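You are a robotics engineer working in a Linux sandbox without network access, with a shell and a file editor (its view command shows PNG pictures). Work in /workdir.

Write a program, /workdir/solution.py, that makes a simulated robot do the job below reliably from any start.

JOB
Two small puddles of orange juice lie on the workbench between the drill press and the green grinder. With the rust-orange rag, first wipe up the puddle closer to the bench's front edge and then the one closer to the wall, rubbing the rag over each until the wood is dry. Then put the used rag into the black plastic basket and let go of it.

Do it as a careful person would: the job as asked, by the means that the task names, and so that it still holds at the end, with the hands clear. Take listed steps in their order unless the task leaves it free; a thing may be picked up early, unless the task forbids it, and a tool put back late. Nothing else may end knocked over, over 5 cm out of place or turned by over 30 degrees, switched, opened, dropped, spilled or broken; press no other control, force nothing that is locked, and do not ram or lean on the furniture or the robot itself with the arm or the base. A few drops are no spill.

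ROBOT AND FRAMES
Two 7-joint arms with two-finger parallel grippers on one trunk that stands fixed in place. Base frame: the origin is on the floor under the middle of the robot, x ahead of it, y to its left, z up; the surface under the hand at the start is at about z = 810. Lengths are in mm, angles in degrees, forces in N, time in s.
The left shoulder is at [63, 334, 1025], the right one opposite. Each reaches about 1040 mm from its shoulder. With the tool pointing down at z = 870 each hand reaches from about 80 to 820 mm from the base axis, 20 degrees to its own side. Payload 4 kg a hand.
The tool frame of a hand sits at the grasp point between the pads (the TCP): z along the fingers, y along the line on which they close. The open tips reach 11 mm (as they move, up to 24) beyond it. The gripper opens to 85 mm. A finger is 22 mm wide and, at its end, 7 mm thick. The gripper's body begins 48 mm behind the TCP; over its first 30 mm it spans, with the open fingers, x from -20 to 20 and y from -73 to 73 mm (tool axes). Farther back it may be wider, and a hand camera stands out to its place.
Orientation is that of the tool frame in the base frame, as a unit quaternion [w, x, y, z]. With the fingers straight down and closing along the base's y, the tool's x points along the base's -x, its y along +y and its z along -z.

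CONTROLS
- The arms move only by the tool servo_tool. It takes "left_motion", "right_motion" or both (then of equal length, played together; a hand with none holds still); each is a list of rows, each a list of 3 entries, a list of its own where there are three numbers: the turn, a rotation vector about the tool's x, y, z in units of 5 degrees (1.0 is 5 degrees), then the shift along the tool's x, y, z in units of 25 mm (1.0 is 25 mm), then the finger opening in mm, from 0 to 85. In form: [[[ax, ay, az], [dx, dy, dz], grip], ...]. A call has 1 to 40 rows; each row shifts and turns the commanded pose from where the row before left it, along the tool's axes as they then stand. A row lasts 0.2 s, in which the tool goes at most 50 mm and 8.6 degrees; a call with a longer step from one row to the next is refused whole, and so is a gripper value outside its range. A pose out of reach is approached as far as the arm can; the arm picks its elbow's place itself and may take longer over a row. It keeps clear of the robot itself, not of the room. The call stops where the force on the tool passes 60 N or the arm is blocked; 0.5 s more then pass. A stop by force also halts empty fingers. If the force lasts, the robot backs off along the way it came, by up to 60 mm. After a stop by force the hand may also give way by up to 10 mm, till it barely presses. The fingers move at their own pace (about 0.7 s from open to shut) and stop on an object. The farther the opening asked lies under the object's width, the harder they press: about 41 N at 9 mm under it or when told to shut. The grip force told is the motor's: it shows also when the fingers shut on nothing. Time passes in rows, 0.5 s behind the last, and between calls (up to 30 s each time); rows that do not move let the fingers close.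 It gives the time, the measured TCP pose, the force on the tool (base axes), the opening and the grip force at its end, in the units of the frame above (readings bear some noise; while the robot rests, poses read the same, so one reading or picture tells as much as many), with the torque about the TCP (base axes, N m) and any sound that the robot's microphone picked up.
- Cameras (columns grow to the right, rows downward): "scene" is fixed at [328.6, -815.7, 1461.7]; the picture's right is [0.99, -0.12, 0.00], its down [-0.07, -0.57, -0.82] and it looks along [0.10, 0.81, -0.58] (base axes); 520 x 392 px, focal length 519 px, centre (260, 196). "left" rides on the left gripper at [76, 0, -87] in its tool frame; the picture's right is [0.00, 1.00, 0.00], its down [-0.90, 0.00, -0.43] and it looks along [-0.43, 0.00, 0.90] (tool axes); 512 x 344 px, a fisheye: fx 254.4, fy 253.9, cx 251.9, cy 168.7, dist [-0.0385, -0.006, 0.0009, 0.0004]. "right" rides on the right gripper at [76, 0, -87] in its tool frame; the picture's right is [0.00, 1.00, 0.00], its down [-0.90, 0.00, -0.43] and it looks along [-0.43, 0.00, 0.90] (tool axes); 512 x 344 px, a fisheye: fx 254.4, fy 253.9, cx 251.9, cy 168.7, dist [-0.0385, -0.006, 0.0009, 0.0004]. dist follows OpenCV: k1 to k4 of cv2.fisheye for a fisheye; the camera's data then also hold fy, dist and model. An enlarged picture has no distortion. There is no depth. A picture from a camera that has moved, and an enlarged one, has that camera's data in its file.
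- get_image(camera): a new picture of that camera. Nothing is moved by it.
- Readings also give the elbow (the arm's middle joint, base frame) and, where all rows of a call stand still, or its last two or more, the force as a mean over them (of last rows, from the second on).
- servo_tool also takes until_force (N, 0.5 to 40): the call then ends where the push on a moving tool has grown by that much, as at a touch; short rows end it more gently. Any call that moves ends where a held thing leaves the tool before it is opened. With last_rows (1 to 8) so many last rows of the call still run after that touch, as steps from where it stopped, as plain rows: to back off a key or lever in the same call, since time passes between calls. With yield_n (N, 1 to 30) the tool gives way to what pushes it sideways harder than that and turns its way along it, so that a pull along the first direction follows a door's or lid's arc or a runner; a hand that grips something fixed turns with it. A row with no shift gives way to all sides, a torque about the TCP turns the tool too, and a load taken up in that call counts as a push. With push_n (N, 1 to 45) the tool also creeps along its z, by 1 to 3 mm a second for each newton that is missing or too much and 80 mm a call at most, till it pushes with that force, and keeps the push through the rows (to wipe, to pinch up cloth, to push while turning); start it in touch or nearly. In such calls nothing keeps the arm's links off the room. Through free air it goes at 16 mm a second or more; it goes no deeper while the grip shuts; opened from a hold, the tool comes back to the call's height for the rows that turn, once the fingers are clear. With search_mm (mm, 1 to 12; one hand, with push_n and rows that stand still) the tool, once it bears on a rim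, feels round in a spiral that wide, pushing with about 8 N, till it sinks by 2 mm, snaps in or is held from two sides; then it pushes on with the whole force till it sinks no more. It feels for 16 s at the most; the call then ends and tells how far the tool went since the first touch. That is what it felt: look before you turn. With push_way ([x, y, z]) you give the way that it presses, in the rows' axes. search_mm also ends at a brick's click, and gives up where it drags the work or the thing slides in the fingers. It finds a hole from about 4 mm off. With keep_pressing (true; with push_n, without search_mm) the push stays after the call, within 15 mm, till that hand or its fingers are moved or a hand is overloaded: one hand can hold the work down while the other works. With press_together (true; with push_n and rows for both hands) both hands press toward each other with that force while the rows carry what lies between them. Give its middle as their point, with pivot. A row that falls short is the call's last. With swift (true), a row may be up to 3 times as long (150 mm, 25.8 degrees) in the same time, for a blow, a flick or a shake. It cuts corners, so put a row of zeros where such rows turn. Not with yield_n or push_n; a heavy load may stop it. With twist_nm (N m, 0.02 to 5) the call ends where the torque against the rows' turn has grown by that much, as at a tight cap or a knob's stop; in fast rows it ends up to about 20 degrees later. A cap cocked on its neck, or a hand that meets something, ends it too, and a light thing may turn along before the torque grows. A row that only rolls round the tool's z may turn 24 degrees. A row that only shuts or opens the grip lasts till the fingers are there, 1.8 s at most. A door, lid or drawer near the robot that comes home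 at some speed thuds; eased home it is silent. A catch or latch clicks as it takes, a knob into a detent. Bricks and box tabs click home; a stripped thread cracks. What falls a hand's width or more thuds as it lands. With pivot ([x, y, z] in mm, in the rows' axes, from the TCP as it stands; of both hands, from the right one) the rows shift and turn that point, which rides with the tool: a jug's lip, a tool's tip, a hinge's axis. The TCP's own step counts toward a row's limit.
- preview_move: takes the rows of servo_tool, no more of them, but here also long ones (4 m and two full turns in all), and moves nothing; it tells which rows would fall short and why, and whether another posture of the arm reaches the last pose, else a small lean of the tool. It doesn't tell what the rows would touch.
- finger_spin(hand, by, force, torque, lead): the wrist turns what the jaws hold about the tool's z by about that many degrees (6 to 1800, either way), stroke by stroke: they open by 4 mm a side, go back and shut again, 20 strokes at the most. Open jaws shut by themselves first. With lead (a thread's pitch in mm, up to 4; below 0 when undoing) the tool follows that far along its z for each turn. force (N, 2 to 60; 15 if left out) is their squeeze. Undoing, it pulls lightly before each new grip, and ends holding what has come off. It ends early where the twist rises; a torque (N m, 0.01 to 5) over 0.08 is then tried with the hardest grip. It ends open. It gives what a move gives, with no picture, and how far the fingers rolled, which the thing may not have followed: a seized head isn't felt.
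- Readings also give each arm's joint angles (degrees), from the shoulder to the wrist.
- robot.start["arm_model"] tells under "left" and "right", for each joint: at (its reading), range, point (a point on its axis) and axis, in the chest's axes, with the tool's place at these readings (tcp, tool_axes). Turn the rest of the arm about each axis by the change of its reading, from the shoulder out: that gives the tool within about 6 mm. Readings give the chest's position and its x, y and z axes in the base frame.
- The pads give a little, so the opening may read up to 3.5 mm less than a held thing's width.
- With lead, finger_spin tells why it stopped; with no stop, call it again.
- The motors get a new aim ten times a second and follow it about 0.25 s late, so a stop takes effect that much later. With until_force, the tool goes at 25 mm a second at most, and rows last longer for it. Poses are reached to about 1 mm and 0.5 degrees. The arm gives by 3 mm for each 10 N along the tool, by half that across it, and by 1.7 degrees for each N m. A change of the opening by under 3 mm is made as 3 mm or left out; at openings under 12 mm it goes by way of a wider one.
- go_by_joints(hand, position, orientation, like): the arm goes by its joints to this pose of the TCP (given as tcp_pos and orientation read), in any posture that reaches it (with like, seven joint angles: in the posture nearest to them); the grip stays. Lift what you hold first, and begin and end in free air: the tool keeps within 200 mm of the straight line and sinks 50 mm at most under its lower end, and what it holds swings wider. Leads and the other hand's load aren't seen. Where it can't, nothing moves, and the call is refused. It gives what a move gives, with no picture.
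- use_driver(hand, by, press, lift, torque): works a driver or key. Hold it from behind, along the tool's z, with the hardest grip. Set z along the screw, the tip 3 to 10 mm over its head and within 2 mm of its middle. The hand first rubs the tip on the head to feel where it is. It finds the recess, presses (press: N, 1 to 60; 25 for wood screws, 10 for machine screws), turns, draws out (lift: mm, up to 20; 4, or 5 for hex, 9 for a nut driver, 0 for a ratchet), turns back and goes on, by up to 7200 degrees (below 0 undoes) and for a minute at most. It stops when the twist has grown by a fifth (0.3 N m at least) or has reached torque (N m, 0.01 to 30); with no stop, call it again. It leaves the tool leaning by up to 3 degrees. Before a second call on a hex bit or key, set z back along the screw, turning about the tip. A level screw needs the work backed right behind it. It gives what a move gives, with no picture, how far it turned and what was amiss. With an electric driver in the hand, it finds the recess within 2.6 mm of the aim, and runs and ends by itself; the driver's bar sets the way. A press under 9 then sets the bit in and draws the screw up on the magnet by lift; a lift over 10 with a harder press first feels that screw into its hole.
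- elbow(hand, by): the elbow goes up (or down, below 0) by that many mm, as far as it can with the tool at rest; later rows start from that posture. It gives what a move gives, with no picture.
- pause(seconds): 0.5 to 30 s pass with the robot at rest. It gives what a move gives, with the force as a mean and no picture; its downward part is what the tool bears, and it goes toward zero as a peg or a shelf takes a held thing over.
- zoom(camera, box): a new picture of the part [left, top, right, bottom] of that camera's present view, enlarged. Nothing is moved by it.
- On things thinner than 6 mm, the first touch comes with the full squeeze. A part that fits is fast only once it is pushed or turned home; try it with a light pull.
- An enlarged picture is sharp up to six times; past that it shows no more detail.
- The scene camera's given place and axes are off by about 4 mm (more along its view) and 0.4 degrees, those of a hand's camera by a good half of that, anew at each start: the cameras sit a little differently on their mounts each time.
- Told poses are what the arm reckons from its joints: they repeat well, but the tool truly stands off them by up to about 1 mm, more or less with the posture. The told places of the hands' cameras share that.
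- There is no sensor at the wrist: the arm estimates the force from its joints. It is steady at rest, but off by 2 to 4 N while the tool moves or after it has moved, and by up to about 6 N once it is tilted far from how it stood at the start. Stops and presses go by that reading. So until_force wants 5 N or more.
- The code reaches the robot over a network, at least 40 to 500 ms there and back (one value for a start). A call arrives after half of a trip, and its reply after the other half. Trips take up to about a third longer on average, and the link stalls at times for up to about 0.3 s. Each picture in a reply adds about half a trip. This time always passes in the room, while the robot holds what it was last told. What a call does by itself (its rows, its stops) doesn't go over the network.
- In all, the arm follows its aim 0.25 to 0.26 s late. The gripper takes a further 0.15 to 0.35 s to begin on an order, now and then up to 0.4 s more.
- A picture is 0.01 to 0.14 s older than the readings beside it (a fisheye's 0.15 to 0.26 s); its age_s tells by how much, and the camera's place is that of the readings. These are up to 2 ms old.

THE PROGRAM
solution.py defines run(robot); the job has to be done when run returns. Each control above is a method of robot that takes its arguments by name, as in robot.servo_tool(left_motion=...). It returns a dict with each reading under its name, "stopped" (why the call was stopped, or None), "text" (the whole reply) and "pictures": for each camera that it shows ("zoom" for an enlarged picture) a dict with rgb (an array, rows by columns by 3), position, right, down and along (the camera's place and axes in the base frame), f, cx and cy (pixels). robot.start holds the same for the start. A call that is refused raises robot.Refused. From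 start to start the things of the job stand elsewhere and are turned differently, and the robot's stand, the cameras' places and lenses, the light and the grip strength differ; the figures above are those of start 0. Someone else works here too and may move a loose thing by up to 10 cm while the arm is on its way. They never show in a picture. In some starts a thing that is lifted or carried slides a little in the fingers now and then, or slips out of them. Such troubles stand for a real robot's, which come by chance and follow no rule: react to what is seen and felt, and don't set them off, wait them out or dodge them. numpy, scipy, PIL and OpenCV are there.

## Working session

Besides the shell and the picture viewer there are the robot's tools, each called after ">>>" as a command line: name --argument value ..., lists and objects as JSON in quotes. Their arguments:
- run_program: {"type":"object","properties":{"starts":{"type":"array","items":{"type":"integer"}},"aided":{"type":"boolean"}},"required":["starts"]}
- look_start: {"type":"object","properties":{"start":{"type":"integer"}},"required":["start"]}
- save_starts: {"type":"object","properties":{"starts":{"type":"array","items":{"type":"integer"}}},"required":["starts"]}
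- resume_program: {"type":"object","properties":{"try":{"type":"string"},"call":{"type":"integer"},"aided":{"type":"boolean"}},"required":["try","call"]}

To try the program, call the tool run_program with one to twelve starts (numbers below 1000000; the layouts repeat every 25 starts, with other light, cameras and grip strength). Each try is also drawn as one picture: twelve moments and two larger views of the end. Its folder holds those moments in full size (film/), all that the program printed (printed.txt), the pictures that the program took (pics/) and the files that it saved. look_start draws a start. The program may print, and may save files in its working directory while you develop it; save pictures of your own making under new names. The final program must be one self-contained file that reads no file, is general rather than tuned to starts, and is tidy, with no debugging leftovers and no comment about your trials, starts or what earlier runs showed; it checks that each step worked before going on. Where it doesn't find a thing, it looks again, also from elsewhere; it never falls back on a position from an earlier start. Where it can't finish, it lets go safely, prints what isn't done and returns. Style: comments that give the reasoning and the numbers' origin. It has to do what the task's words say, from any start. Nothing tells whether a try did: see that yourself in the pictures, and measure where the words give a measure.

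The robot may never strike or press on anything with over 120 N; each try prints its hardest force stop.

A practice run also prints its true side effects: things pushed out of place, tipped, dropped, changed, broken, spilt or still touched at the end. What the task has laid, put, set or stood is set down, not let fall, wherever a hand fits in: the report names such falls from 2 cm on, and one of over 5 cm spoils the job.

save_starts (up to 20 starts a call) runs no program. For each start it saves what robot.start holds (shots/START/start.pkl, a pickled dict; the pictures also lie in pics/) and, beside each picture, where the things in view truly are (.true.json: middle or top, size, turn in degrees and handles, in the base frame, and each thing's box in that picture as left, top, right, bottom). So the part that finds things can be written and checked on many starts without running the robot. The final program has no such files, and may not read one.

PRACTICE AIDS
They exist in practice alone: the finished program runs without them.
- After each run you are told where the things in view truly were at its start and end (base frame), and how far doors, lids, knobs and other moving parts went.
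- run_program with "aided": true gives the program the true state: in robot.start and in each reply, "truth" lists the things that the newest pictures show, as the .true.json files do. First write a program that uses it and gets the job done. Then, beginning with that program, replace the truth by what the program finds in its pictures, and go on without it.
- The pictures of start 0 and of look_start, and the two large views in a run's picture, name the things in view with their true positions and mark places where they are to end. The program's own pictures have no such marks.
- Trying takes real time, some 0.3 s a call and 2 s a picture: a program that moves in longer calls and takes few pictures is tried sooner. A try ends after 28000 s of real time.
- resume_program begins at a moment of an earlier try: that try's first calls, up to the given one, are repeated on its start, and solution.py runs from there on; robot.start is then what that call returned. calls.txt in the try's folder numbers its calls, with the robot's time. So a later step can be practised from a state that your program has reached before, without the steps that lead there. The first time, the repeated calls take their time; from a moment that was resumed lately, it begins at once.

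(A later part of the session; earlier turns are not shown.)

>>> run_program --starts '[17,12,22,7,6,18,14,24,0,2]'

```text
start 17: the program ran to its end; ended at 19 s after 17 calls; force stops 0; side effects: none; picture: runs/008_start17/film.png
truly, at the start (base frame, mm): shop rag middle [820.0, -2.0, 811.0], its own corners [[921.0, -51.0, 811.0], [919.0, -51.0, 813.0], [721.0, -46.0, 812.0], [721.0, -49.0, 811.0]], 52% lying open; plastic basket middle [402.0, -112.0, 855.0], turned 146.0 degrees; wire wheel middle [540.0, -275.0, 970.0], turned to 0.0 degrees (shut 0.0, open 360.0); drill press chuck middle [640.0, 280.0, 1207.0], turned to 0.0 degrees (shut 0.0, open 360.0); drill press quill middle [640.0, 280.0, 1307.0], slid to -0.0 (shut 0.0, open 70.0); aluminium spacer middle [430.0, 290.0, 820.0], turned -90.0 degrees; bench grinder switch middle [450.0, -410.0, 853.0], turned to -0.0 degrees (shut 0.0, open 50.0); drill press feed lever middle [690.0, 176.0, 1370.0], turned to -0.0 degrees (shut 0.0, open 120.0); pine cleat middle [430.0, 400.0, 820.0], turned -90.0 degrees; buffing wheel middle [540.0, -585.0, 970.0], turned to 0.0 degrees (shut 0.0, open 360.0)
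truly, at the end (base frame, mm): shop rag middle [820.0, -2.0, 811.0], its own corners [[921.0, -51.0, 811.0], [919.0, -51.0, 813.0], [721.0, -46.0, 812.0], [721.0, -49.0, 811.0]], 52% lying open; plastic basket middle [402.0, -112.0, 855.0], turned 146.0 degrees; drill press guard middle [506.0, 280.0, 1300.0], turned to 85.0 degrees (shut 0.0, open 85.0); drill press chuck middle [640.0, 280.0, 1207.0], turned to 0.0 degrees (shut 0.0, open 360.0); aluminium spacer middle [430.0, 290.0, 820.0], turned -90.0 degrees; pine cleat middle [430.0, 400.0, 820.0], turned -90.0 degrees; drill press quill middle [640.0, 280.0, 1307.0], slid to -0.0 (shut 0.0, open 70.0); wire wheel middle [540.0, -275.0, 970.0], turned to 0.0 degrees (shut 0.0, open 360.0); drill press feed lever middle [690.0, 176.0, 1370.0], turned to -0.0 degrees (shut 0.0, open 120.0)
truly, parts that move: wire wheel turns from 0 (shut) to 360 (open) degrees: 0 at the start, 0 to 0 on the way, 0 at the end; drill press chuck turns from 0 (shut) to 360 (open) degrees: 0 at the start, 0 to 0 on the way, 0 at the end; drill press quill slides from 0 (shut) to 70 (open) mm: -0 at the start, -0 to -0 on the way, -0 at the end; bench grinder switch turns from 0 (shut) to 50 (open) degrees: -0 at the start, -0 to -0 on the way, -0 at the end; drill press feed lever turns from 0 (shut) to 120 (open) degrees: -0 at the start, -0 to -0 on the way, -0 at the end; buffing wheel turns from 0 (shut) to 360 (open) degrees: 0 at the start, 0 to 0 on the way, 0 at the end; drill press guard turns from 0 (shut) to 85 (open) degrees: 85 at the start, 85 to 85 on the way, 85 at the end
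None [ 316.  322. 1150.  180.   15.  -35.] [-84.3, 63.2, -142.3, 106.6, 31.4, 86.1, 126.3]
None [ 360.  -24. 1169.  180.   17.   -0.] [9.2, 16.7, -64.6, 76.1, 31.1, 90.9, 109.8]

start 12: the program ran to its end; ended at 8 s after 17 calls; force stops 0; side effects: none; picture: runs/008_start12/film.png
truly, at the start (base frame, mm): shop rag middle [820.0, -52.0, 811.0], its own corners [[921.0, -101.0, 811.0], [919.0, -101.0, 813.0], [721.0, -96.0, 812.0], [721.0, -99.0, 811.0]], 52% lying open; plastic basket middle [401.0, -112.0, 855.0], turned -108.0 degrees; drill press guard middle [506.0, 230.0, 1300.0], turned to 85.0 degrees (shut 0.0, open 85.0); wire wheel middle [540.0, -325.0, 970.0], turned to 0.0 degrees (shut 0.0, open 360.0); drill press chuck middle [640.0, 230.0, 1207.0], turned to 0.0 degrees (shut 0.0, open 360.0); drill press quill middle [640.0, 230.0, 1307.0], slid to -0.0 (shut 0.0, open 70.0); aluminium spacer middle [430.0, 240.0, 820.0], turned -90.0 degrees; bench grinder switch middle [450.0, -460.0, 853.0], turned to -0.0 degrees (shut 0.0, open 50.0); drill press feed lever middle [690.0, 126.0, 1370.0], turned to -0.0 degrees (shut 0.0, open 120.0); pine cleat middle [430.0, 350.0, 820.0], turned -90.0 degrees
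truly, at the end (base frame, mm): shop rag middle [820.0, -52.0, 811.0], its own corners [[921.0, -101.0, 811.0], [919.0, -101.0, 813.0], [721.0, -96.0, 812.0], [721.0, -99.0, 811.0]], 52% lying open; plastic basket middle [401.0, -112.0, 855.0], turned -108.0 degrees; drill press guard middle [506.0, 230.0, 1300.0], turned to 85.0 degrees (shut 0.0, open 85.0); drill press chuck middle [640.0, 230.0, 1207.0], turned to 0.0 degrees (shut 0.0, open 360.0); aluminium spacer middle [430.0, 240.0, 820.0], turned -90.0 degrees; pine cleat middle [430.0, 350.0, 820.0], turned -90.0 degrees; drill press quill middle [640.0, 230.0, 1307.0], slid to -0.0 (shut 0.0, open 70.0); wire wheel middle [540.0, -325.0, 970.0], turned to 0.0 degrees (shut 0.0, open 360.0); drill press feed lever middle [690.0, 126.0, 1370.0], turned to -0.0 degrees (shut 0.0, open 120.0)
truly, parts that move: drill press guard turns from 0 (shut) to 85 (open) degrees: 85 at the start, 85 to 85 on the way, 85 at the end; wire wheel turns from 0 (shut) to 360 (open) degrees: 0 at the start, 0 to 0 on the way, 0 at the end; drill press chuck turns from 0 (shut) to 360 (open) degrees: 0 at the start, 0 to 0 on the way, 0 at the end; drill press quill slides from 0 (shut) to 70 (open) mm: -0 at the start, -0 to -0 on the way, -0 at the end; bench grinder switch turns from 0 (shut) to 50 (open) degrees: -0 at the start, -0 to -0 on the way, -0 at the end; drill press feed lever turns from 0 (shut) to 120 (open) degrees: -0 at the start, -0 to -0 on the way, -0 at the end
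None [ 313.  279. 1150.  180.   15.  -35.] [53.3, -33.2, 47.5, 111.7, -9.3, 72.1, 175.0]
None [ 356.  -68. 1170.  180.   17.   -0.] [-3.1, 8.6, -64.1, 81.9, 22.4, 86.0, 119.9]

start 22: the program ran to its end; ended at 6 s after 17 calls; force stops 0; side effects: none; picture: runs/008_start22/film.png
truly, at the start (base frame, mm): shop rag middle [820.0, 48.0, 811.0], its own corners [[921.0, -1.0, 811.0], [919.0, -1.0, 813.0], [721.0, 4.0, 812.0], [721.0, 1.0, 811.0]], 52% lying open; plastic basket middle [372.0, -14.0, 855.0], turned 99.0 degrees; drill press guard middle [506.0, 330.0, 1300.0], turned to 85.0 degrees (shut 0.0, open 85.0); wire wheel middle [540.0, -225.0, 970.0], turned to 0.0 degrees (shut 0.0, open 360.0); drill press chuck middle [640.0, 330.0, 1207.0], turned to 0.0 degrees (shut 0.0, open 360.0); drill press switch middle [570.0, 355.0, 1373.0], turned to -0.0 degrees (shut 0.0, open 50.0); drill press quill middle [640.0, 330.0, 1307.0], slid to -0.0 (shut 0.0, open 70.0); bench grinder switch middle [450.0, -360.0, 853.0], turned to -0.0 degrees (shut 0.0, open 50.0); drill press feed lever middle [690.0, 226.0, 1370.0], turned to -0.0 degrees (shut 0.0, open 120.0); aluminium spacer middle [430.0, 340.0, 820.0], turned -90.0 degrees
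truly, at the end (base frame, mm): shop rag middle [820.0, 48.0, 811.0], its own corners [[921.0, -1.0, 811.0], [919.0, -1.0, 813.0], [721.0, 4.0, 812.0], [721.0, 1.0, 811.0]], 52% lying open; plastic basket middle [372.0, -14.0, 855.0], turned 99.0 degrees; drill press guard middle [506.0, 330.0, 1300.0], turned to 85.0 degrees (shut 0.0, open 85.0); drill press chuck middle [640.0, 330.0, 1207.0], turned to 0.0 degrees (shut 0.0, open 360.0); drill press switch middle [570.0, 355.0, 1373.0], turned to -0.0 degrees (shut 0.0, open 50.0); aluminium spacer middle [430.0, 340.0, 820.0], turned -90.0 degrees; wire wheel middle [540.0, -225.0, 970.0], turned to 0.0 degrees (shut 0.0, open 360.0); pine cleat middle [430.0, 450.0, 820.0], turned -90.0 degrees; drill press quill middle [640.0, 330.0, 1307.0], slid to -0.0 (shut 0.0, open 70.0)
truly, parts that move: drill press guard turns from 0 (shut) to 85 (open) degrees: 85 at the start, 85 to 85 on the way, 85 at the end; wire wheel turns from 0 (shut) to 360 (open) degrees: 0 at the start, 0 to 0 on the way, 0 at the end; drill press chuck turns from 0 (shut) to 360 (open) degrees: 0 at the start, 0 to 0 on the way, 0 at the end; drill press switch turns from 0 (shut) to 50 (open) degrees: -0 at the start, -0 to -0 on the way, -0 at the end; drill press quill slides from 0 (shut) to 70 (open) mm: -0 at the start, -0 to -0 on the way, -0 at the end; bench grinder switch turns from 0 (shut) to 50 (open) degrees: -0 at the start, -0 to -0 on the way, -0 at the end; drill press feed lever turns from 0 (shut) to 120 (open) degrees: -0 at the start, -0 to -0 on the way, -0 at the end
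None [ 305.  359. 1150.  180.   15.  -35.] [58.8, -42.4, 55.0, 106.7, 0.8, 79.9, 174.2]
None [ 348.   13. 1169.  180.   17.   -0.] [52.5, 11.7, -9.9, 73.3, 17.2, 87.0, 118.1]

start 7: the program ran to its end; ended at 7 s after 17 calls; force stops 0; side effects: none; picture: runs/008_start7/film.png
truly, at the start (base frame, mm): shop rag middle [870.0, -52.0, 811.0], its own corners [[971.0, -101.0, 811.0], [969.0, -101.0, 813.0], [771.0, -96.0, 812.0], [771.0, -99.0, 811.0]], 52% lying open; plastic basket middle [437.0, -183.0, 855.0], turned 141.0 degrees; aluminium spacer middle [480.0, 240.0, 820.0], turned -90.0 degrees; wire wheel middle [590.0, -325.0, 970.0], turned to 0.0 degrees (shut 0.0, open 360.0); drill press chuck middle [690.0, 230.0, 1207.0], turned to 0.0 degrees (shut 0.0, open 360.0); pine cleat middle [480.0, 350.0, 820.0], turned -90.0 degrees; drill press quill middle [690.0, 230.0, 1307.0], slid to -0.0 (shut 0.0, open 70.0); bench grinder switch middle [500.0, -460.0, 853.0], turned to -0.0 degrees (shut 0.0, open 50.0); drill press feed lever middle [740.0, 126.0, 1370.0], turned to -0.0 degrees (shut 0.0, open 120.0)
truly, at the end (base frame, mm): shop rag middle [870.0, -52.0, 811.0], its own corners [[971.0, -101.0, 811.0], [969.0, -101.0, 813.0], [771.0, -96.0, 812.0], [771.0, -99.0, 811.0]], 52% lying open; plastic basket middle [437.0, -183.0, 855.0], turned 141.0 degrees; drill press guard middle [556.0, 230.0, 1300.0], turned to 85.0 degrees (shut 0.0, open 85.0); drill press chuck middle [690.0, 230.0, 1207.0], turned to 0.0 degrees (shut 0.0, open 360.0); aluminium spacer middle [480.0, 240.0, 820.0], turned -90.0 degrees; pine cleat middle [480.0, 350.0, 820.0], turned -90.0 degrees; drill press quill middle [690.0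, 230.0, 1307.0], slid to -0.0 (shut 0.0, open 70.0); wire wheel middle [590.0, -325.0, 970.0], turned to 0.0 degrees (shut 0.0, open 360.0); drill press feed lever middle [740.0, 126.0, 1370.0], turned to -0.0 degrees (shut 0.0, open 120.0)
truly, parts that move: wire wheel turns from 0 (shut) to 360 (open) degrees: 0 at the start, 0 to 0 on the way, 0 at the end; drill press chuck turns from 0 (shut) to 360 (open) degrees: 0 at the start, 0 to 0 on the way, 0 at the end; drill press quill slides from 0 (shut) to 70 (open) mm: -0 at the start, -0 to -0 on the way, -0 at the end; bench grinder switch turns from 0 (shut) to 50 (open) degrees: -0 at the start, -0 to -0 on the way, -0 at the end; drill press feed lever turns from 0 (shut) to 120 (open) degrees: -0 at the start, -0 to -0 on the way, -0 at the end; drill press guard turns from 0 (shut) to 85 (open) degrees: 85 at the start, 85 to 85 on the way, 85 at the end
None [ 368.  274. 1150.  180.   15.  -35.] [-101.8, 35.1, -118.0, 104.5, 1.3, 67.8, 165.5]
None [ 412.  -72. 1170.  180.   17.   -0.] [-3.5, 16.5, -66.6, 76.9, 30.1, 87.8, 119.9]

start 6: the program ran to its end; ended at 11 s after 17 calls; force stops 0; side effects: none; picture: runs/008_start6/film.png
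truly, at the start (base frame, mm): shop rag middle [770.0, -2.0, 811.0], its own corners [[871.0, -51.0, 811.0], [869.0, -51.0, 813.0], [671.0, -46.0, 812.0], [671.0, -49.0, 811.0]], 52% lying open; plastic basket middle [448.0, -135.0, 855.0], turned -179.0 degrees; drill press guard middle [456.0, 280.0, 1300.0], turned to 85.0 degrees (shut 0.0, open 85.0); drill press chuck middle [590.0, 280.0, 1207.0], turned to 0.0 degrees (shut 0.0, open 360.0); drill press quill middle [590.0, 280.0, 1307.0], slid to -0.0 (shut 0.0, open 70.0); wire wheel middle [490.0, -275.0, 970.0], turned to 0.0 degrees (shut 0.0, open 360.0); drill press feed lever middle [640.0, 176.0, 1370.0], turned to -0.0 degrees (shut 0.0, open 120.0); aluminium spacer middle [380.0, 290.0, 820.0], turned -90.0 degrees; bench grinder switch middle [400.0, -410.0, 853.0], turned to -0.0 degrees (shut 0.0, open 50.0)
truly, at the end (base frame, mm): shop rag middle [770.0, -2.0, 811.0], its own corners [[871.0, -51.0, 811.0], [869.0, -51.0, 813.0], [671.0, -46.0, 812.0], [671.0, -49.0, 811.0]], 52% lying open; plastic basket middle [448.0, -135.0, 855.0], turned -179.0 degrees; drill press guard middle [456.0, 280.0, 1300.0], turned to 85.0 degrees (shut 0.0, open 85.0); drill press chuck middle [590.0, 280.0, 1207.0], turned to 0.0 degrees (shut 0.0, open 360.0); aluminium spacer middle [380.0, 290.0, 820.0], turned -90.0 degrees; pine cleat middle [380.0, 400.0, 820.0], turned -90.0 degrees; drill press quill middle [590.0, 280.0, 1307.0], slid to -0.0 (shut 0.0, open 70.0); wire wheel middle [490.0, -275.0, 970.0], turned to 0.0 degrees (shut 0.0, open 360.0); drill press feed lever middle [640.0, 176.0, 1370.0], turned to -0.0 degrees (shut 0.0, open 120.0)
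truly, parts that move: drill press guard turns from 0 (shut) to 85 (open) degrees: 85 at the start, 85 to 85 on the way, 85 at the end; drill press chuck turns from 0 (shut) to 360 (open) degrees: 0 at the start, 0 to 0 on the way, 0 at the end; drill press quill slides from 0 (shut) to 70 (open) mm: -0 at the start, -0 to -0 on the way, -0 at the end; wire wheel turns from 0 (shut) to 360 (open) degrees: 0 at the start, 0 to 0 on the way, 0 at the end; drill press feed lever turns from 0 (shut) to 120 (open) degrees: -0 at the start, -0 to -0 on the way, -0 at the end; bench grinder switch turns from 0 (shut) to 50 (open) degrees: -0 at the start, -0 to -0 on the way, -0 at the end
None [ 265.  330. 1149.  180.   15.  -35.] [49.5, -42.6, 46.0, 111.7, -3.3, 79.9, 173.2]
None [ 308.  -15. 1170.  180.   17.   -0.] [50.7, 5.9, -14.5, 80.3, 16.9, 86.8, 115.2]

start 18: the program ran to its end; ended at 10 s after 17 calls; force stops 0; side effects: none; picture: runs/008_start18/film.png
truly, at the start (base frame, mm): shop rag middle [770.0, 48.0, 811.0], its own corners [[871.0, -1.0, 811.0], [869.0, -1.0, 813.0], [671.0, 4.0, 812.0], [671.0, 1.0, 811.0]], 52% lying open; plastic basket middle [338.0, -267.0, 855.0], turned 63.0 degrees; wire wheel middle [490.0, -225.0, 970.0], turned to 0.0 degrees (shut 0.0, open 360.0); drill press chuck middle [590.0, 330.0, 1207.0], turned to 0.0 degrees (shut 0.0, open 360.0); bench grinder switch middle [400.0, -360.0, 853.0], turned to -0.0 degrees (shut 0.0, open 50.0); drill press feed lever middle [640.0, 226.0, 1370.0], turned to -0.0 degrees (shut 0.0, open 120.0); aluminium spacer middle [380.0, 340.0, 820.0], turned -90.0 degrees; buffing wheel middle [490.0, -535.0, 970.0], turned to 0.0 degrees (shut 0.0, open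 360.0); angle bracket middle [712.0, -150.0, 835.0], turned -90.0 degrees; pine cleat middle [380.0, 450.0, 820.0], turned -90.0 degrees
truly, at the end (base frame, mm): shop rag middle [770.0, 48.0, 811.0], its own corners [[871.0, -1.0, 811.0], [869.0, -1.0, 813.0], [671.0, 4.0, 812.0], [671.0, 1.0, 811.0]], 52% lying open; plastic basket middle [338.0, -267.0, 855.0], turned 63.0 degrees; drill press guard middle [456.0, 330.0, 1300.0], turned to 85.0 degrees (shut 0.0, open 85.0); drill press chuck middle [590.0, 330.0, 1207.0], turned to 0.0 degrees (shut 0.0, open 360.0); aluminium spacer middle [380.0, 340.0, 820.0], turned -90.0 degrees; pine cleat middle [380.0, 450.0, 820.0], turned -90.0 degrees; wire wheel middle [490.0, -225.0, 970.0], turned to 0.0 degrees (shut 0.0, open 360.0); drill press feed lever middle [640.0, 226.0, 1370.0], turned to -0.0 degrees (shut 0.0, open 120.0)
truly, parts that move: wire wheel turns from 0 (shut) to 360 (open) degrees: 0 at the start, 0 to 0 on the way, 0 at the end; drill press chuck turns from 0 (shut) to 360 (open) degrees: 0 at the start, 0 to 0 on the way, 0 at the end; bench grinder switch turns from 0 (shut) to 50 (open) degrees: -0 at the start, -0 to -0 on the way, -0 at the end; drill press feed lever turns from 0 (shut) to 120 (open) degrees: -0 at the start, -0 to -0 on the way, -0 at the end; buffing wheel turns from 0 (shut) to 360 (open) degrees: 0 at the start, 0 to 0 on the way, 0 at the end; drill press guard turns from 0 (shut) to 85 (open) degrees: 85 at the start, 85 to 85 on the way, 85 at the end
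None [ 265.  370. 1150.  180.   15.  -35.] [59.3, -51.7, 46.8, 108.2, 6.8, 84.4, 164.3]
None [ 308.   24. 1169.  180.   17.   -0.] [22.1, 20.5, -66.6, 73.4, 35.9, 96.0, 97.1]

start 14: the program ran to its end; ended at 12 s after 17 calls; force stops 0; side effects: none; picture: runs/008_start14/film.png
truly, at the start (base frame, mm): shop rag middle [870.0, 48.0, 811.0], its own corners [[971.0, -1.0, 811.0], [969.0, -1.0, 813.0], [771.0, 4.0, 812.0], [771.0, 1.0, 811.0]], 52% lying open; plastic basket middle [415.0, -13.0, 855.0], turned -102.0 degrees; wire wheel middle [590.0, -225.0, 970.0], turned to 0.0 degrees (shut 0.0, open 360.0); drill press guard middle [556.0, 330.0, 1300.0], turned to 85.0 degrees (shut 0.0, open 85.0); bench grinder switch middle [500.0, -360.0, 853.0], turned to -0.0 degrees (shut 0.0, open 50.0); drill press switch middle [620.0, 355.0, 1373.0], turned to -0.0 degrees (shut 0.0, open 50.0); drill press chuck middle [690.0, 330.0, 1207.0], turned to 0.0 degrees (shut 0.0, open 360.0); drill press quill middle [690.0, 330.0, 1307.0], slid to -0.0 (shut 0.0, open 70.0); drill press feed lever middle [740.0, 226.0, 1370.0], turned to -0.0 degrees (shut 0.0, open 120.0); buffing wheel middle [590.0, -535.0, 970.0], turned to 0.0 degrees (shut 0.0, open 360.0)
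truly, at the end (base frame, mm): shop rag middle [870.0, 48.0, 811.0], its own corners [[971.0, -1.0, 811.0], [969.0, -1.0, 813.0], [771.0, 4.0, 812.0], [771.0, 1.0, 811.0]], 52% lying open; plastic basket middle [415.0, -13.0, 855.0], turned -102.0 degrees; drill press guard middle [556.0, 330.0, 1300.0], turned to 85.0 degrees (shut 0.0, open 85.0); drill press chuck middle [690.0, 330.0, 1207.0], turned to 0.0 degrees (shut 0.0, open 360.0); drill press switch middle [620.0, 355.0, 1373.0], turned to -0.0 degrees (shut 0.0, open 50.0); aluminium spacer middle [480.0, 340.0, 820.0], turned -90.0 degrees; pine cleat middle [480.0, 450.0, 820.0], turned -90.0 degrees; drill press quill middle [690.0, 330.0, 1307.0], slid to -0.0 (shut 0.0, open 70.0); wire wheel middle [590.0, -225.0, 970.0], turned to 0.0 degrees (shut 0.0, open 360.0); drill press feed lever middle [740.0, 226.0, 1370.0], turned to -0.0 degrees (shut 0.0, open 120.0)
truly, parts that move: wire wheel turns from 0 (shut) to 360 (open) degrees: 0 at the start, 0 to 0 on the way, 0 at the end; drill press guard turns from 0 (shut) to 85 (open) degrees: 85 at the start, 85 to 85 on the way, 85 at the end; bench grinder switch turns from 0 (shut) to 50 (open) degrees: -0 at the start, -0 to -0 on the way, -0 at the end; drill press switch turns from 0 (shut) to 50 (open) degrees: -0 at the start, -0 to -0 on the way, -0 at the end; drill press chuck turns from 0 (shut) to 360 (open) degrees: 0 at the start, 0 to 0 on the way, 0 at the end; drill press quill slides from 0 (shut) to 70 (open) mm: -0 at the start, -0 to -0 on the way, -0 at the end; drill press feed lever turns from 0 (shut) to 120 (open) degrees: -0 at the start, -0 to -0 on the way, -0 at the end; buffing wheel turns from 0 (shut) to 360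 (open) degrees: 0 at the start, 0 to 0 on the way, 0 at the end
None [ 365.  382. 1149.  180.   15.  -36.] [73.7, -44.4, 64.6, 99.2, 7.3, 80.0, 171.5]
None [ 408.   37. 1168.  180.   17.   -0.] [32.8, 22.7, -37.8, 62.6, 29.5, 91.8, 115.4]

start 24: the program ran to its end; ended at 7 s after 17 calls; force stops 0; side effects: none; picture: runs/008_start24/film.png
truly, at the start (base frame, mm): shop rag middle [770.0, -52.0, 811.0], its own corners [[871.0, -101.0, 811.0], [869.0, -101.0, 813.0], [671.0, -96.0, 812.0], [671.0, -99.0, 811.0]], 52% lying open; plastic basket middle [382.0, -137.0, 855.0], turned -79.0 degrees; drill press guard middle [456.0, 230.0, 1300.0], turned to 85.0 degrees (shut 0.0, open 85.0); wire wheel middle [490.0, -325.0, 970.0], turned to 0.0 degrees (shut 0.0, open 360.0); drill press chuck middle [590.0, 230.0, 1207.0], turned to 0.0 degrees (shut 0.0, open 360.0); bench grinder switch middle [400.0, -460.0, 853.0], turned to -0.0 degrees (shut 0.0, open 50.0); aluminium spacer middle [380.0, 240.0, 820.0], turned -90.0 degrees; angle bracket middle [690.0, -250.0, 835.0], turned -90.0 degrees
truly, at the end (base frame, mm): shop rag middle [770.0, -52.0, 811.0], its own corners [[871.0, -101.0, 811.0], [869.0, -101.0, 813.0], [671.0, -96.0, 812.0], [671.0, -99.0, 811.0]], 52% lying open; plastic basket middle [382.0, -137.0, 855.0], turned -79.0 degrees; drill press guard middle [456.0, 230.0, 1299.0], turned to 84.6 degrees (shut 0.0, open 85.0); drill press chuck middle [590.0, 230.0, 1207.0], turned to 0.0 degrees (shut 0.0, open 360.0); aluminium spacer middle [380.0, 240.0, 820.0], turned -90.0 degrees; pine cleat middle [380.0, 350.0, 820.0], turned -90.0 degrees; wire wheel middle [490.0, -325.0, 970.0], turned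 to 0.0 degrees (shut 0.0, open 360.0); drill press feed lever middle [640.0, 126.0, 1370.0], turned to -0.0 degrees (shut 0.0, open 120.0)
truly, parts that move: drill press guard turns from 0 (shut) to 85 (open) degrees: 85 at the start, 84.6 to 85 on the way, 84.6 at the end; wire wheel turns from 0 (shut) to 360 (open) degrees: 0 at the start, 0 to 0 on the way, 0 at the end; drill press chuck turns from 0 (shut) to 360 (open) degrees: 0 at the start, 0 to 0 on the way, 0 at the end; bench grinder switch turns from 0 (shut) to 50 (open) degrees: -0 at the start, -0 to -0 on the way, -0 at the end; drill press feed lever turns from 0 (shut) to 120 (open) degrees: -0 at the start, -0 to -0 on the way, -0 at the end
None [ 264.  278. 1150.  180.   15.  -35.] [42.3, -36.9, 38.5, 115.2, -11.2, 75.5, 175.1]
None [ 308.  -68. 1169.  180.   17.   -0.] [-20.4, 2.1, -80.4, 86.2, 16.9, 84.9, 119.6]

start 0: the program ran to its end; ended at 9 s after 17 calls; force stops 0; side effects: none; picture: runs/008_start0/film.png
truly, at the start (base frame, mm): shop rag middle [770.0, -52.0, 811.0], its own corners [[871.0, -101.0, 811.0], [869.0, -101.0, 813.0], [671.0, -96.0, 812.0], [671.0, -99.0, 811.0]], 52% lying open; plastic basket middle [388.0, -218.0, 855.0], turned -103.0 degrees; wire wheel middle [490.0, -325.0, 970.0], turned to 0.0 degrees (shut 0.0, open 360.0); drill press chuck middle [590.0, 230.0, 1207.0], turned to 0.0 degrees (shut 0.0, open 360.0); aluminium spacer middle [380.0, 240.0, 820.0], turned -90.0 degrees; bench grinder switch middle [400.0, -460.0, 853.0], turned to -0.0 degrees (shut 0.0, open 50.0); pine cleat middle [380.0, 350.0, 820.0], turned -90.0 degrees; angle bracket middle [702.0, -250.0, 835.0], turned -90.0 degrees
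truly, at the end (base frame, mm): shop rag middle [770.0, -52.0, 811.0], its own corners [[871.0, -101.0, 811.0], [869.0, -101.0, 813.0], [671.0, -96.0, 812.0], [671.0, -99.0, 811.0]], 52% lying open; plastic basket middle [388.0, -218.0, 855.0], turned -103.0 degrees; drill press guard middle [456.0, 230.0, 1300.0], turned to 85.0 degrees (shut 0.0, open 85.0); drill press chuck middle [590.0, 230.0, 1207.0], turned to 0.0 degrees (shut 0.0, open 360.0); aluminium spacer middle [380.0, 240.0, 820.0], turned -90.0 degrees; pine cleat middle [380.0, 350.0, 820.0], turned -90.0 degrees; wire wheel middle [490.0, -325.0, 970.0], turned to 0.0 degrees (shut 0.0, open 360.0); drill press feed lever middle [640.0, 126.0, 1370.0], turned to -0.0 degrees (shut 0.0, open 120.0)
truly, parts that move: wire wheel turns from 0 (shut) to 360 (open) degrees: 0 at the start, 0 to 0 on the way, 0 at the end; drill press chuck turns from 0 (shut) to 360 (open) degrees: 0 at the start, 0 to 0 on the way, 0 at the end; bench grinder switch turns from 0 (shut) to 50 (open) degrees: -0 at the start, -0 to -0 on the way, -0 at the end; drill press guard turns from 0 (shut) to 85 (open) degrees: 85 at the start, 85 to 85 on the way, 85 at the end; drill press feed lever turns from 0 (shut) to 120 (open) degrees: -0 at the start, -0 to -0 on the way, -0 at the end
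None [ 265.  279. 1149.  180.   15.  -36.] [42.8, -37.2, 39.1, 115.3, -11.1, 75.3, 175.3]
None [ 308.  -68. 1169.  180.   17.    0.] [-18.4, 1.8, -78.0, 86.1, 16.5, 84.7, 120.0]

start 2: the program ran to its end; ended at 7 s after 17 calls; force stops 0; side effects: none; picture: runs/008_start2/film.png
truly, at the start (base frame, mm): shop rag middle [870.0, -2.0, 811.0], its own corners [[971.0, -51.0, 811.0], [969.0, -51.0, 813.0], [771.0, -46.0, 812.0], [771.0, -49.0, 811.0]], 52% lying open; plastic basket middle [419.0, -71.0, 855.0], turned 1.0 degrees; wire wheel middle [590.0, -275.0, 970.0], turned to 0.0 degrees (shut 0.0, open 360.0); bench grinder switch middle [500.0, -410.0, 853.0], turned to -0.0 degrees (shut 0.0, open 50.0); drill press chuck middle [690.0, 280.0, 1207.0], turned to 0.0 degrees (shut 0.0, open 360.0); drill press quill middle [690.0, 280.0, 1307.0], slid to -0.0 (shut 0.0, open 70.0); aluminium spacer middle [480.0, 290.0, 820.0], turned -90.0 degrees; buffing wheel middle [590.0, -585.0, 970.0], turned to 0.0 degrees (shut 0.0, open 360.0); drill press feed lever middle [740.0, 176.0, 1370.0], turned to -0.0 degrees (shut 0.0, open 120.0); pine cleat middle [480.0, 400.0, 820.0], turned -90.0 degrees
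truly, at the end (base frame, mm): shop rag middle [870.0, -2.0, 811.0], its own corners [[971.0, -51.0, 811.0], [969.0, -51.0, 813.0], [771.0, -46.0, 812.0], [771.0, -49.0, 811.0]], 52% lying open; plastic basket middle [419.0, -71.0, 855.0], turned 1.0 degrees; drill press guard middle [556.0, 280.0, 1300.0], turned to 85.0 degrees (shut 0.0, open 85.0); drill press chuck middle [690.0, 280.0, 1207.0], turned to 0.0 degrees (shut 0.0, open 360.0); aluminium spacer middle [480.0, 290.0, 820.0], turned -90.0 degrees; pine cleat middle [480.0, 400.0, 820.0], turned -90.0 degrees; drill press quill middle [690.0, 280.0, 1307.0], slid to -0.0 (shut 0.0, open 70.0); wire wheel middle [590.0, -275.0, 970.0], turned to 0.0 degrees (shut 0.0, open 360.0); drill press feed lever middle [740.0, 176.0, 1370.0], turned to -0.0 degrees (shut 0.0, open 120.0)
truly, parts that move: wire wheel turns from 0 (shut) to 360 (open) degrees: 0 at the start, 0 to 0 on the way, 0 at the end; bench grinder switch turns from 0 (shut) to 50 (open) degrees: -0 at the start, -0 to -0 on the way, -0 at the end; drill press chuck turns from 0 (shut) to 360 (open) degrees: 0 at the start, 0 to 0 on the way, 0 at the end; drill press quill slides from 0 (shut) to 70 (open) mm: -0 at the start, -0 to -0 on the way, -0 at the end; buffing wheel turns from 0 (shut) to 360 (open) degrees: 0 at the start, 0 to 0 on the way, 0 at the end; drill press feed lever turns from 0 (shut) to 120 (open) degrees: -0 at the start, -0 to -0 on the way, -0 at the end; drill press guard turns from 0 (shut) to 85 (open) degrees: 85 at the start, 85 to 85 on the way, 85 at the end
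None [ 349.  326. 1150.  180.   15.  -35.] [65.1, -36.1, 59.8, 105.6, -2.5, 74.4, 175.3]
None [ 392.  -20. 1169.  180.   17.   -0.] [16.5, 17.0, -51.3, 72.5, 28.7, 89.4, 115.8]
```

```bash
cd /workdir; ls; cat src/a_head.py src/b_see.py src/c_move.py e6.py
```

```text
e1.py
e2.py
e3.py
e4.py
e5.py
e6.py
geo.py
lib.py
mont.py
montage.py
pics
runs
shots
solution.py
src
start0
t_l.py
t_see.py
t_v.py
view
"""Wipe up two juice puddles with the rag, front one first, then put the rag into the basket.

The right hand does the work. The left hand only carries a camera: the rag fills the right
camera's view. Lengths are in mm, angles in degrees, forces in N, places in the base frame.
"""
import itertools

import cv2
import numpy as np
from scipy import ndimage
from scipy.spatial.transform import Rotation

BENCH = 810.0                       # height of the bench top, as the job gives it
BASKET = np.array([200.0, 140.0])   # outer length and width of the basket, measured
RIM = BENCH + 90.0                  # its rim


class Unfinished(Exception):
    """A step could not be done; the text says which."""


# ------------------------------------------------------------------ pictures

class Grid:
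    """Cells on the bench plane; rows run along x, columns along y."""

    def __init__(self, low, high, cell):
        self.low, self.cell = np.array(low, float), cell
        self.x, self.y = np.meshgrid(np.arange(low[0], high[0], cell),
                                     np.arange(low[1], high[1], cell), indexing="ij")

    @classmethod
    def around(cls, middle, half, cell):
        return cls(np.array(middle[:2]) - half, np.array(middle[:2]) + half, cell)

    def points(self, z):
        return np.stack([self.x, self.y, np.full_like(self.x, z)], -1)

    def places(self, mask):
        return np.stack([self.x[mask], self.y[mask]], -1)

    def disc(self, across):
        size = int(round(across / self.cell / 2)) * 2 + 1
        return cv2.getStructuringElement(cv2.MORPH_ELLIPSE, (size, size))

    def morph(self, mask, operation, across):
        return cv2.morphologyEx(mask.astype(np.uint8), operation, self.disc(across)) > 0


def project(picture, points):
    """Pixel coordinates of points, and their direction as angles (rad) right and down of the axis."""
    offset = np.asarray(points, float) - picture["position"]
    x, y, z = offset @ picture["right"], offset @ picture["down"], offset @ picture["along"]
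    across = np.hypot(x, y) + 1e-9
    angle = np.arctan2(across, z)
    if picture.get("model") == "fisheye":
        scale = angle * np.polyval([*picture["dist"][::-1], 1.0], angle ** 2) / across
    else:
        scale = 1 / np.maximum(z, 1.0)
    return (picture["cx"] + picture["f"] * scale * x,
            picture["cy"] + picture.get("fy", picture["f"]) * scale * y,
            angle * x / across, angle * y / across)


def sample(picture, points):
    """The picture's colours at these points, and which of the points it can show at all."""
    u, v, right, down = project(picture, points)
    height, width = picture["rgb"].shape[:2]
    shown = (u > 1) & (u < width - 2) & (v > 1) & (v < height - 2)
    if picture["camera"] != "scene":
        # The lens's circle ends at 1 rad. The open fingers fill the lower corners, from
        # 0.08 rad down and 0.29 rad aside, and the palm all below 0.52 rad.
        shown &= np.hypot(right, down) < 1.0
        shown &= (down < 0.08) | ((np.abs(right) < 0.29) & (down < 0.52))
    colours = cv2.remap(picture["rgb"].astype(np.float32), u.astype(np.float32), v.astype(np.float32),
                        cv2.INTER_LINEAR, borderMode=cv2.BORDER_REPLICATE)
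    return colours, shown


def classify(picture, grid, z):
    """Masks of the kinds of surface that the picture shows at the grid's cells at height z.

    Ratios of the colour channels hardly change with the light. Measured log(R/G), log(G/B):
    wood 0.1..0.35, 0.1..0.6; rag 0.35..0.6, 0.2..0.5; steel and black plastic within 0.07 of zero.
    """
    colours, shown = sample(picture, grid.points(z))
    red, green, blue = np.moveaxis(colours + 4, -1, 0)
    warm, yellow = np.log(red / green), np.log(green / blue)
    shown &= green < 250
    # Wood lies along warm = 0.04 + 0.6 yellow whatever its sheen; the rag 0.2 or more above that.
    rust = warm - 0.6 * yellow
    woody = shown & (warm > 0.08) & (yellow > 0.09) & (rust < 0.17) & (green > 45)
    level = np.median(green[woody]) if woody.any() else 128.0
    grey = (np.abs(warm) < 0.08) & (np.abs(yellow) < 0.09)
    leafy = shown & (warm < -0.13) & (yellow > 0) & (green > 25)
    return {"wood": woody & (green > 0.4 * level),
            "rag": shown & (rust > 0.18) & (warm > 0.28) & (warm < 1.0) & (yellow > 0.1) & (green > 20),
            "green": leafy,
            "steel": shown & grey & (green > 0.25 * level) & (green < 1.15 * level),
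            "black": shown & ~leafy & ((green < 0.35 * level) & (warm < 0.3) | grey & (green < 0.75 * level))}


def footprint(pictures, grid, kind, heights, holes=0):
    """Votes for each cell that an upright thing of this kind stands on it (+) or bare wood lies there (-).

    A picture lays a thing's top onto the bench too far out, so a cell counts only where the
    picture shows the thing both at its foot's and at its top's height.
    """
    votes = np.zeros(grid.x.shape, np.float32)
    for picture in pictures:
        solid, bare = True, False
        for z in heights:
            kinds = classify(picture, grid, z)
            here = grid.morph(kinds[kind], cv2.MORPH_CLOSE, holes)
            solid, bare = solid & here, bare | (kinds["wood"] & ~here)
        votes += solid.astype(np.float32) - bare
    return votes


def best_match(votes, grid, template):
    """Score (1 = one picture agrees all over) and place of the template's middle where it fits best."""
    scores = cv2.filter2D(votes, -1, template.astype(np.float32), borderType=cv2.BORDER_CONSTANT)
    best = np.unravel_index(np.argmax(scores), scores.shape)
    return scores[best] / np.abs(template).sum(), np.array([grid.x[best], grid.y[best]])


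def find_corner(pictures, kind, height, side, size):
    """The front corner of a machine's foot that faces the free wood between the machines, or None.

    The foot reaches from that corner toward the wall and to the given side (1 left, -1 right).
    """
    grid = Grid((300, -600), (900, 550), 4)
    local = Grid.around((0, 0), size + 2, 4)
    x, y = local.x + 2, (local.y + 2) * side
    inside = (x > 0) & (y > 0)
    band = (x > -40) & (y > -40) & (np.minimum(x, y) < 40)
    template = np.where(inside, 1.0, -1.0) * band
    score, corner = best_match(footprint(pictures, grid, kind, (BENCH + 3, BENCH + height)), grid, template)
    return (score, corner)


def basket_template(grid, yaw):
    local = Grid.around((0, 0), 150 + grid.cell / 2, grid.cell)
    offsets = (local.points(0)[..., :2] + grid.cell / 2) @ turn(yaw)
    outside = (np.abs(offsets) - BASKET / 2).max(-1)
    # The outline tells the place; the floor has only a small say, to tell a basket from an edge.
    return np.where(outside < -18, 0.15, np.clip(-outside / grid.cell * 2, -1, 1) * (outside < 18))


def turn(yaw):
    c, s = np.cos(np.radians(yaw)), np.sin(np.radians(yaw))
    return np.array([[c, -s], [s, c]])


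def find_basket(pictures):
    """The basket's middle and the direction of its length, or None."""
    def search(grid, yaws):
        votes = footprint(pictures, grid, "black", (BENCH + 3, RIM - 2), holes=26)
        return max(((*best_match(votes, grid, basket_template(grid, yaw)), yaw) for yaw in yaws),
                   key=lambda match: match[0])

    _, middle, yaw = search(Grid((150, -600), (900, 350), 6), range(0, 180, 8))
    score, middle, yaw = search(Grid.around(middle, 200, 2), range(yaw - 8, yaw + 9, 2))
    return score, middle, yaw

# ------------------------------------------------------------------ poses and motion
# A pose is [x, y, z, yaw, lean_x, lean_y]: the TCP, the way the camera's side of the hand faces,
# and how far the fingers lean from straight down toward +x and +y. Blending two such poses keeps
# the wrist's roll continuous, so it never takes the short way through its stop.

def rotation(poses):
    poses = np.asarray(poses, float)
    zero = np.zeros_like(poses[..., 0])
    lean = Rotation.from_rotvec(np.stack([poses[..., 5], -poses[..., 4], zero], -1), degrees=True)
    yaw = Rotation.from_rotvec(np.stack([zero, zero, poses[..., 3]], -1), degrees=True)
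    return lean * yaw * Rotation.from_euler("x", 180, degrees=True)


def camera_pose(place, yaw, lean):
    """The pose that puts the hand's camera, at [76, 0, -87] in the tool frame, at this place."""
    pose = np.array([*place, yaw, *lean], float)
    pose[:3] -= rotation(pose).apply([76, 0, -87])
    return pose


def raised(pose, z):
    return np.array([pose[0], pose[1], z, *pose[3:]])


class Arm:
    """One arm, moved along straight lines between poses."""

    def __init__(self, robot, side, lowest_yaw):
        self.robot, self.side, self.lowest_yaw = robot, side, lowest_yaw
        self.reading = robot.start
        self.opening = 85.0

    @property
    def width(self):
        return self.reading[self.side + "_gripper_width"]

    @property
    def pose(self):
        tool = Rotation.from_quat(np.roll(self.reading[self.side + "_orientation"], -1))
        fingers = tool.apply([0, 0, 1])
        lean = fingers[:2] / (np.hypot(*fingers[:2]) + 1e-9) * np.degrees(np.arccos(np.clip(-fingers[2], -1, 1)))
        upright = Rotation.from_rotvec([lean[1], -lean[0], 0], degrees=True).inv() * tool
        x, y, _ = upright.apply([1, 0, 0])
        yaw = (np.degrees(np.arctan2(y, x)) - self.lowest_yaw) % 360 + self.lowest_yaw
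        return np.array([*self.reading[self.side + "_tcp_pos"], yaw, *lean])

    def rows(self, poses, speed):
        """Rows of 0.2 s through the poses, at this speed (mm/s) and 8 degrees a row at most."""
        rows, here = [], self.pose
        for goal in poses:
            span = goal - here
            count = int(max(np.linalg.norm(span[:3]) / (0.2 * speed),
                            (abs(span[3]) + np.hypot(*span[4:])) / 8)) + 1
            for there in np.linspace(here, goal, count + 1)[1:]:
                back = rotation(here).inv()
                rows.append([((back * rotation(there)).as_rotvec(degrees=True) / 5).tolist(),
                             (back.apply(there[:3] - here[:3]) / 25).tolist(), self.opening])
                here = there
        return rows

    def play(self, rows, **options):
        """Runs the rows, 40 a call, and returns why they were stopped, or None."""
        for first in range(0, len(rows), 40):
            self.reading = self.robot.servo_tool(**{self.side + "_motion": rows[first:first + 40]}, **options)
            if self.reading["stopped"]:
                break
        return self.reading["stopped"]

    def move(self, *poses, speed=150, **options):
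        return self.play(self.rows(poses, speed), **options)

import pickle
def snap(robot, camera):
    return dict(robot.get_image(camera=camera)["pictures"][camera], camera=camera)

def close_up(robot, view, middle, half):
    corners = [[middle[0] + a, middle[1] + b, BENCH] for a in (-half, half) for b in (-half, half)]
    u, v, _, _ = project(view, corners)
    h, w = view["rgb"].shape[:2]
    box = [max(0, int(u.min())), max(0, int(v.min())), min(w, int(u.max()) + 1), min(h, int(v.max()) + 1)]
    return dict(robot.zoom(camera=view["camera"], box=box)["pictures"]["zoom"], camera=view["camera"])

def run(robot):
    R, L = Arm(robot, 'right', -140), Arm(robot, 'left', 100)
    P = [dict(p, camera=c) for c, p in robot.start['pictures'].items()]
    _, c = find_corner(P, 'steel', 30, 1, 160)
    print(L.move(camera_pose([*(c + (-326, 190)), 1200], 180, (15, -35))), L.pose.round(), L.reading['left_joint angles'])
    print(R.move(camera_pose([*(c + (-286, -200)), 1230], 180, (17, 0))), R.pose.round(), R.reading['right_joint angles'])
    out = dict(views=[], tiles=[])
    for cam in ('left', 'right', 'scene'):
        v = snap(robot, cam); out['views'].append(v)
        if cam == 'scene': break
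        for x in (-120, 80, 280):
            for y in (-100, -300):
                out['tiles'].append(close_up(robot, v, c + (x, y), 115))
    pickle.dump(out, open('survey.pkl', 'wb'))
```

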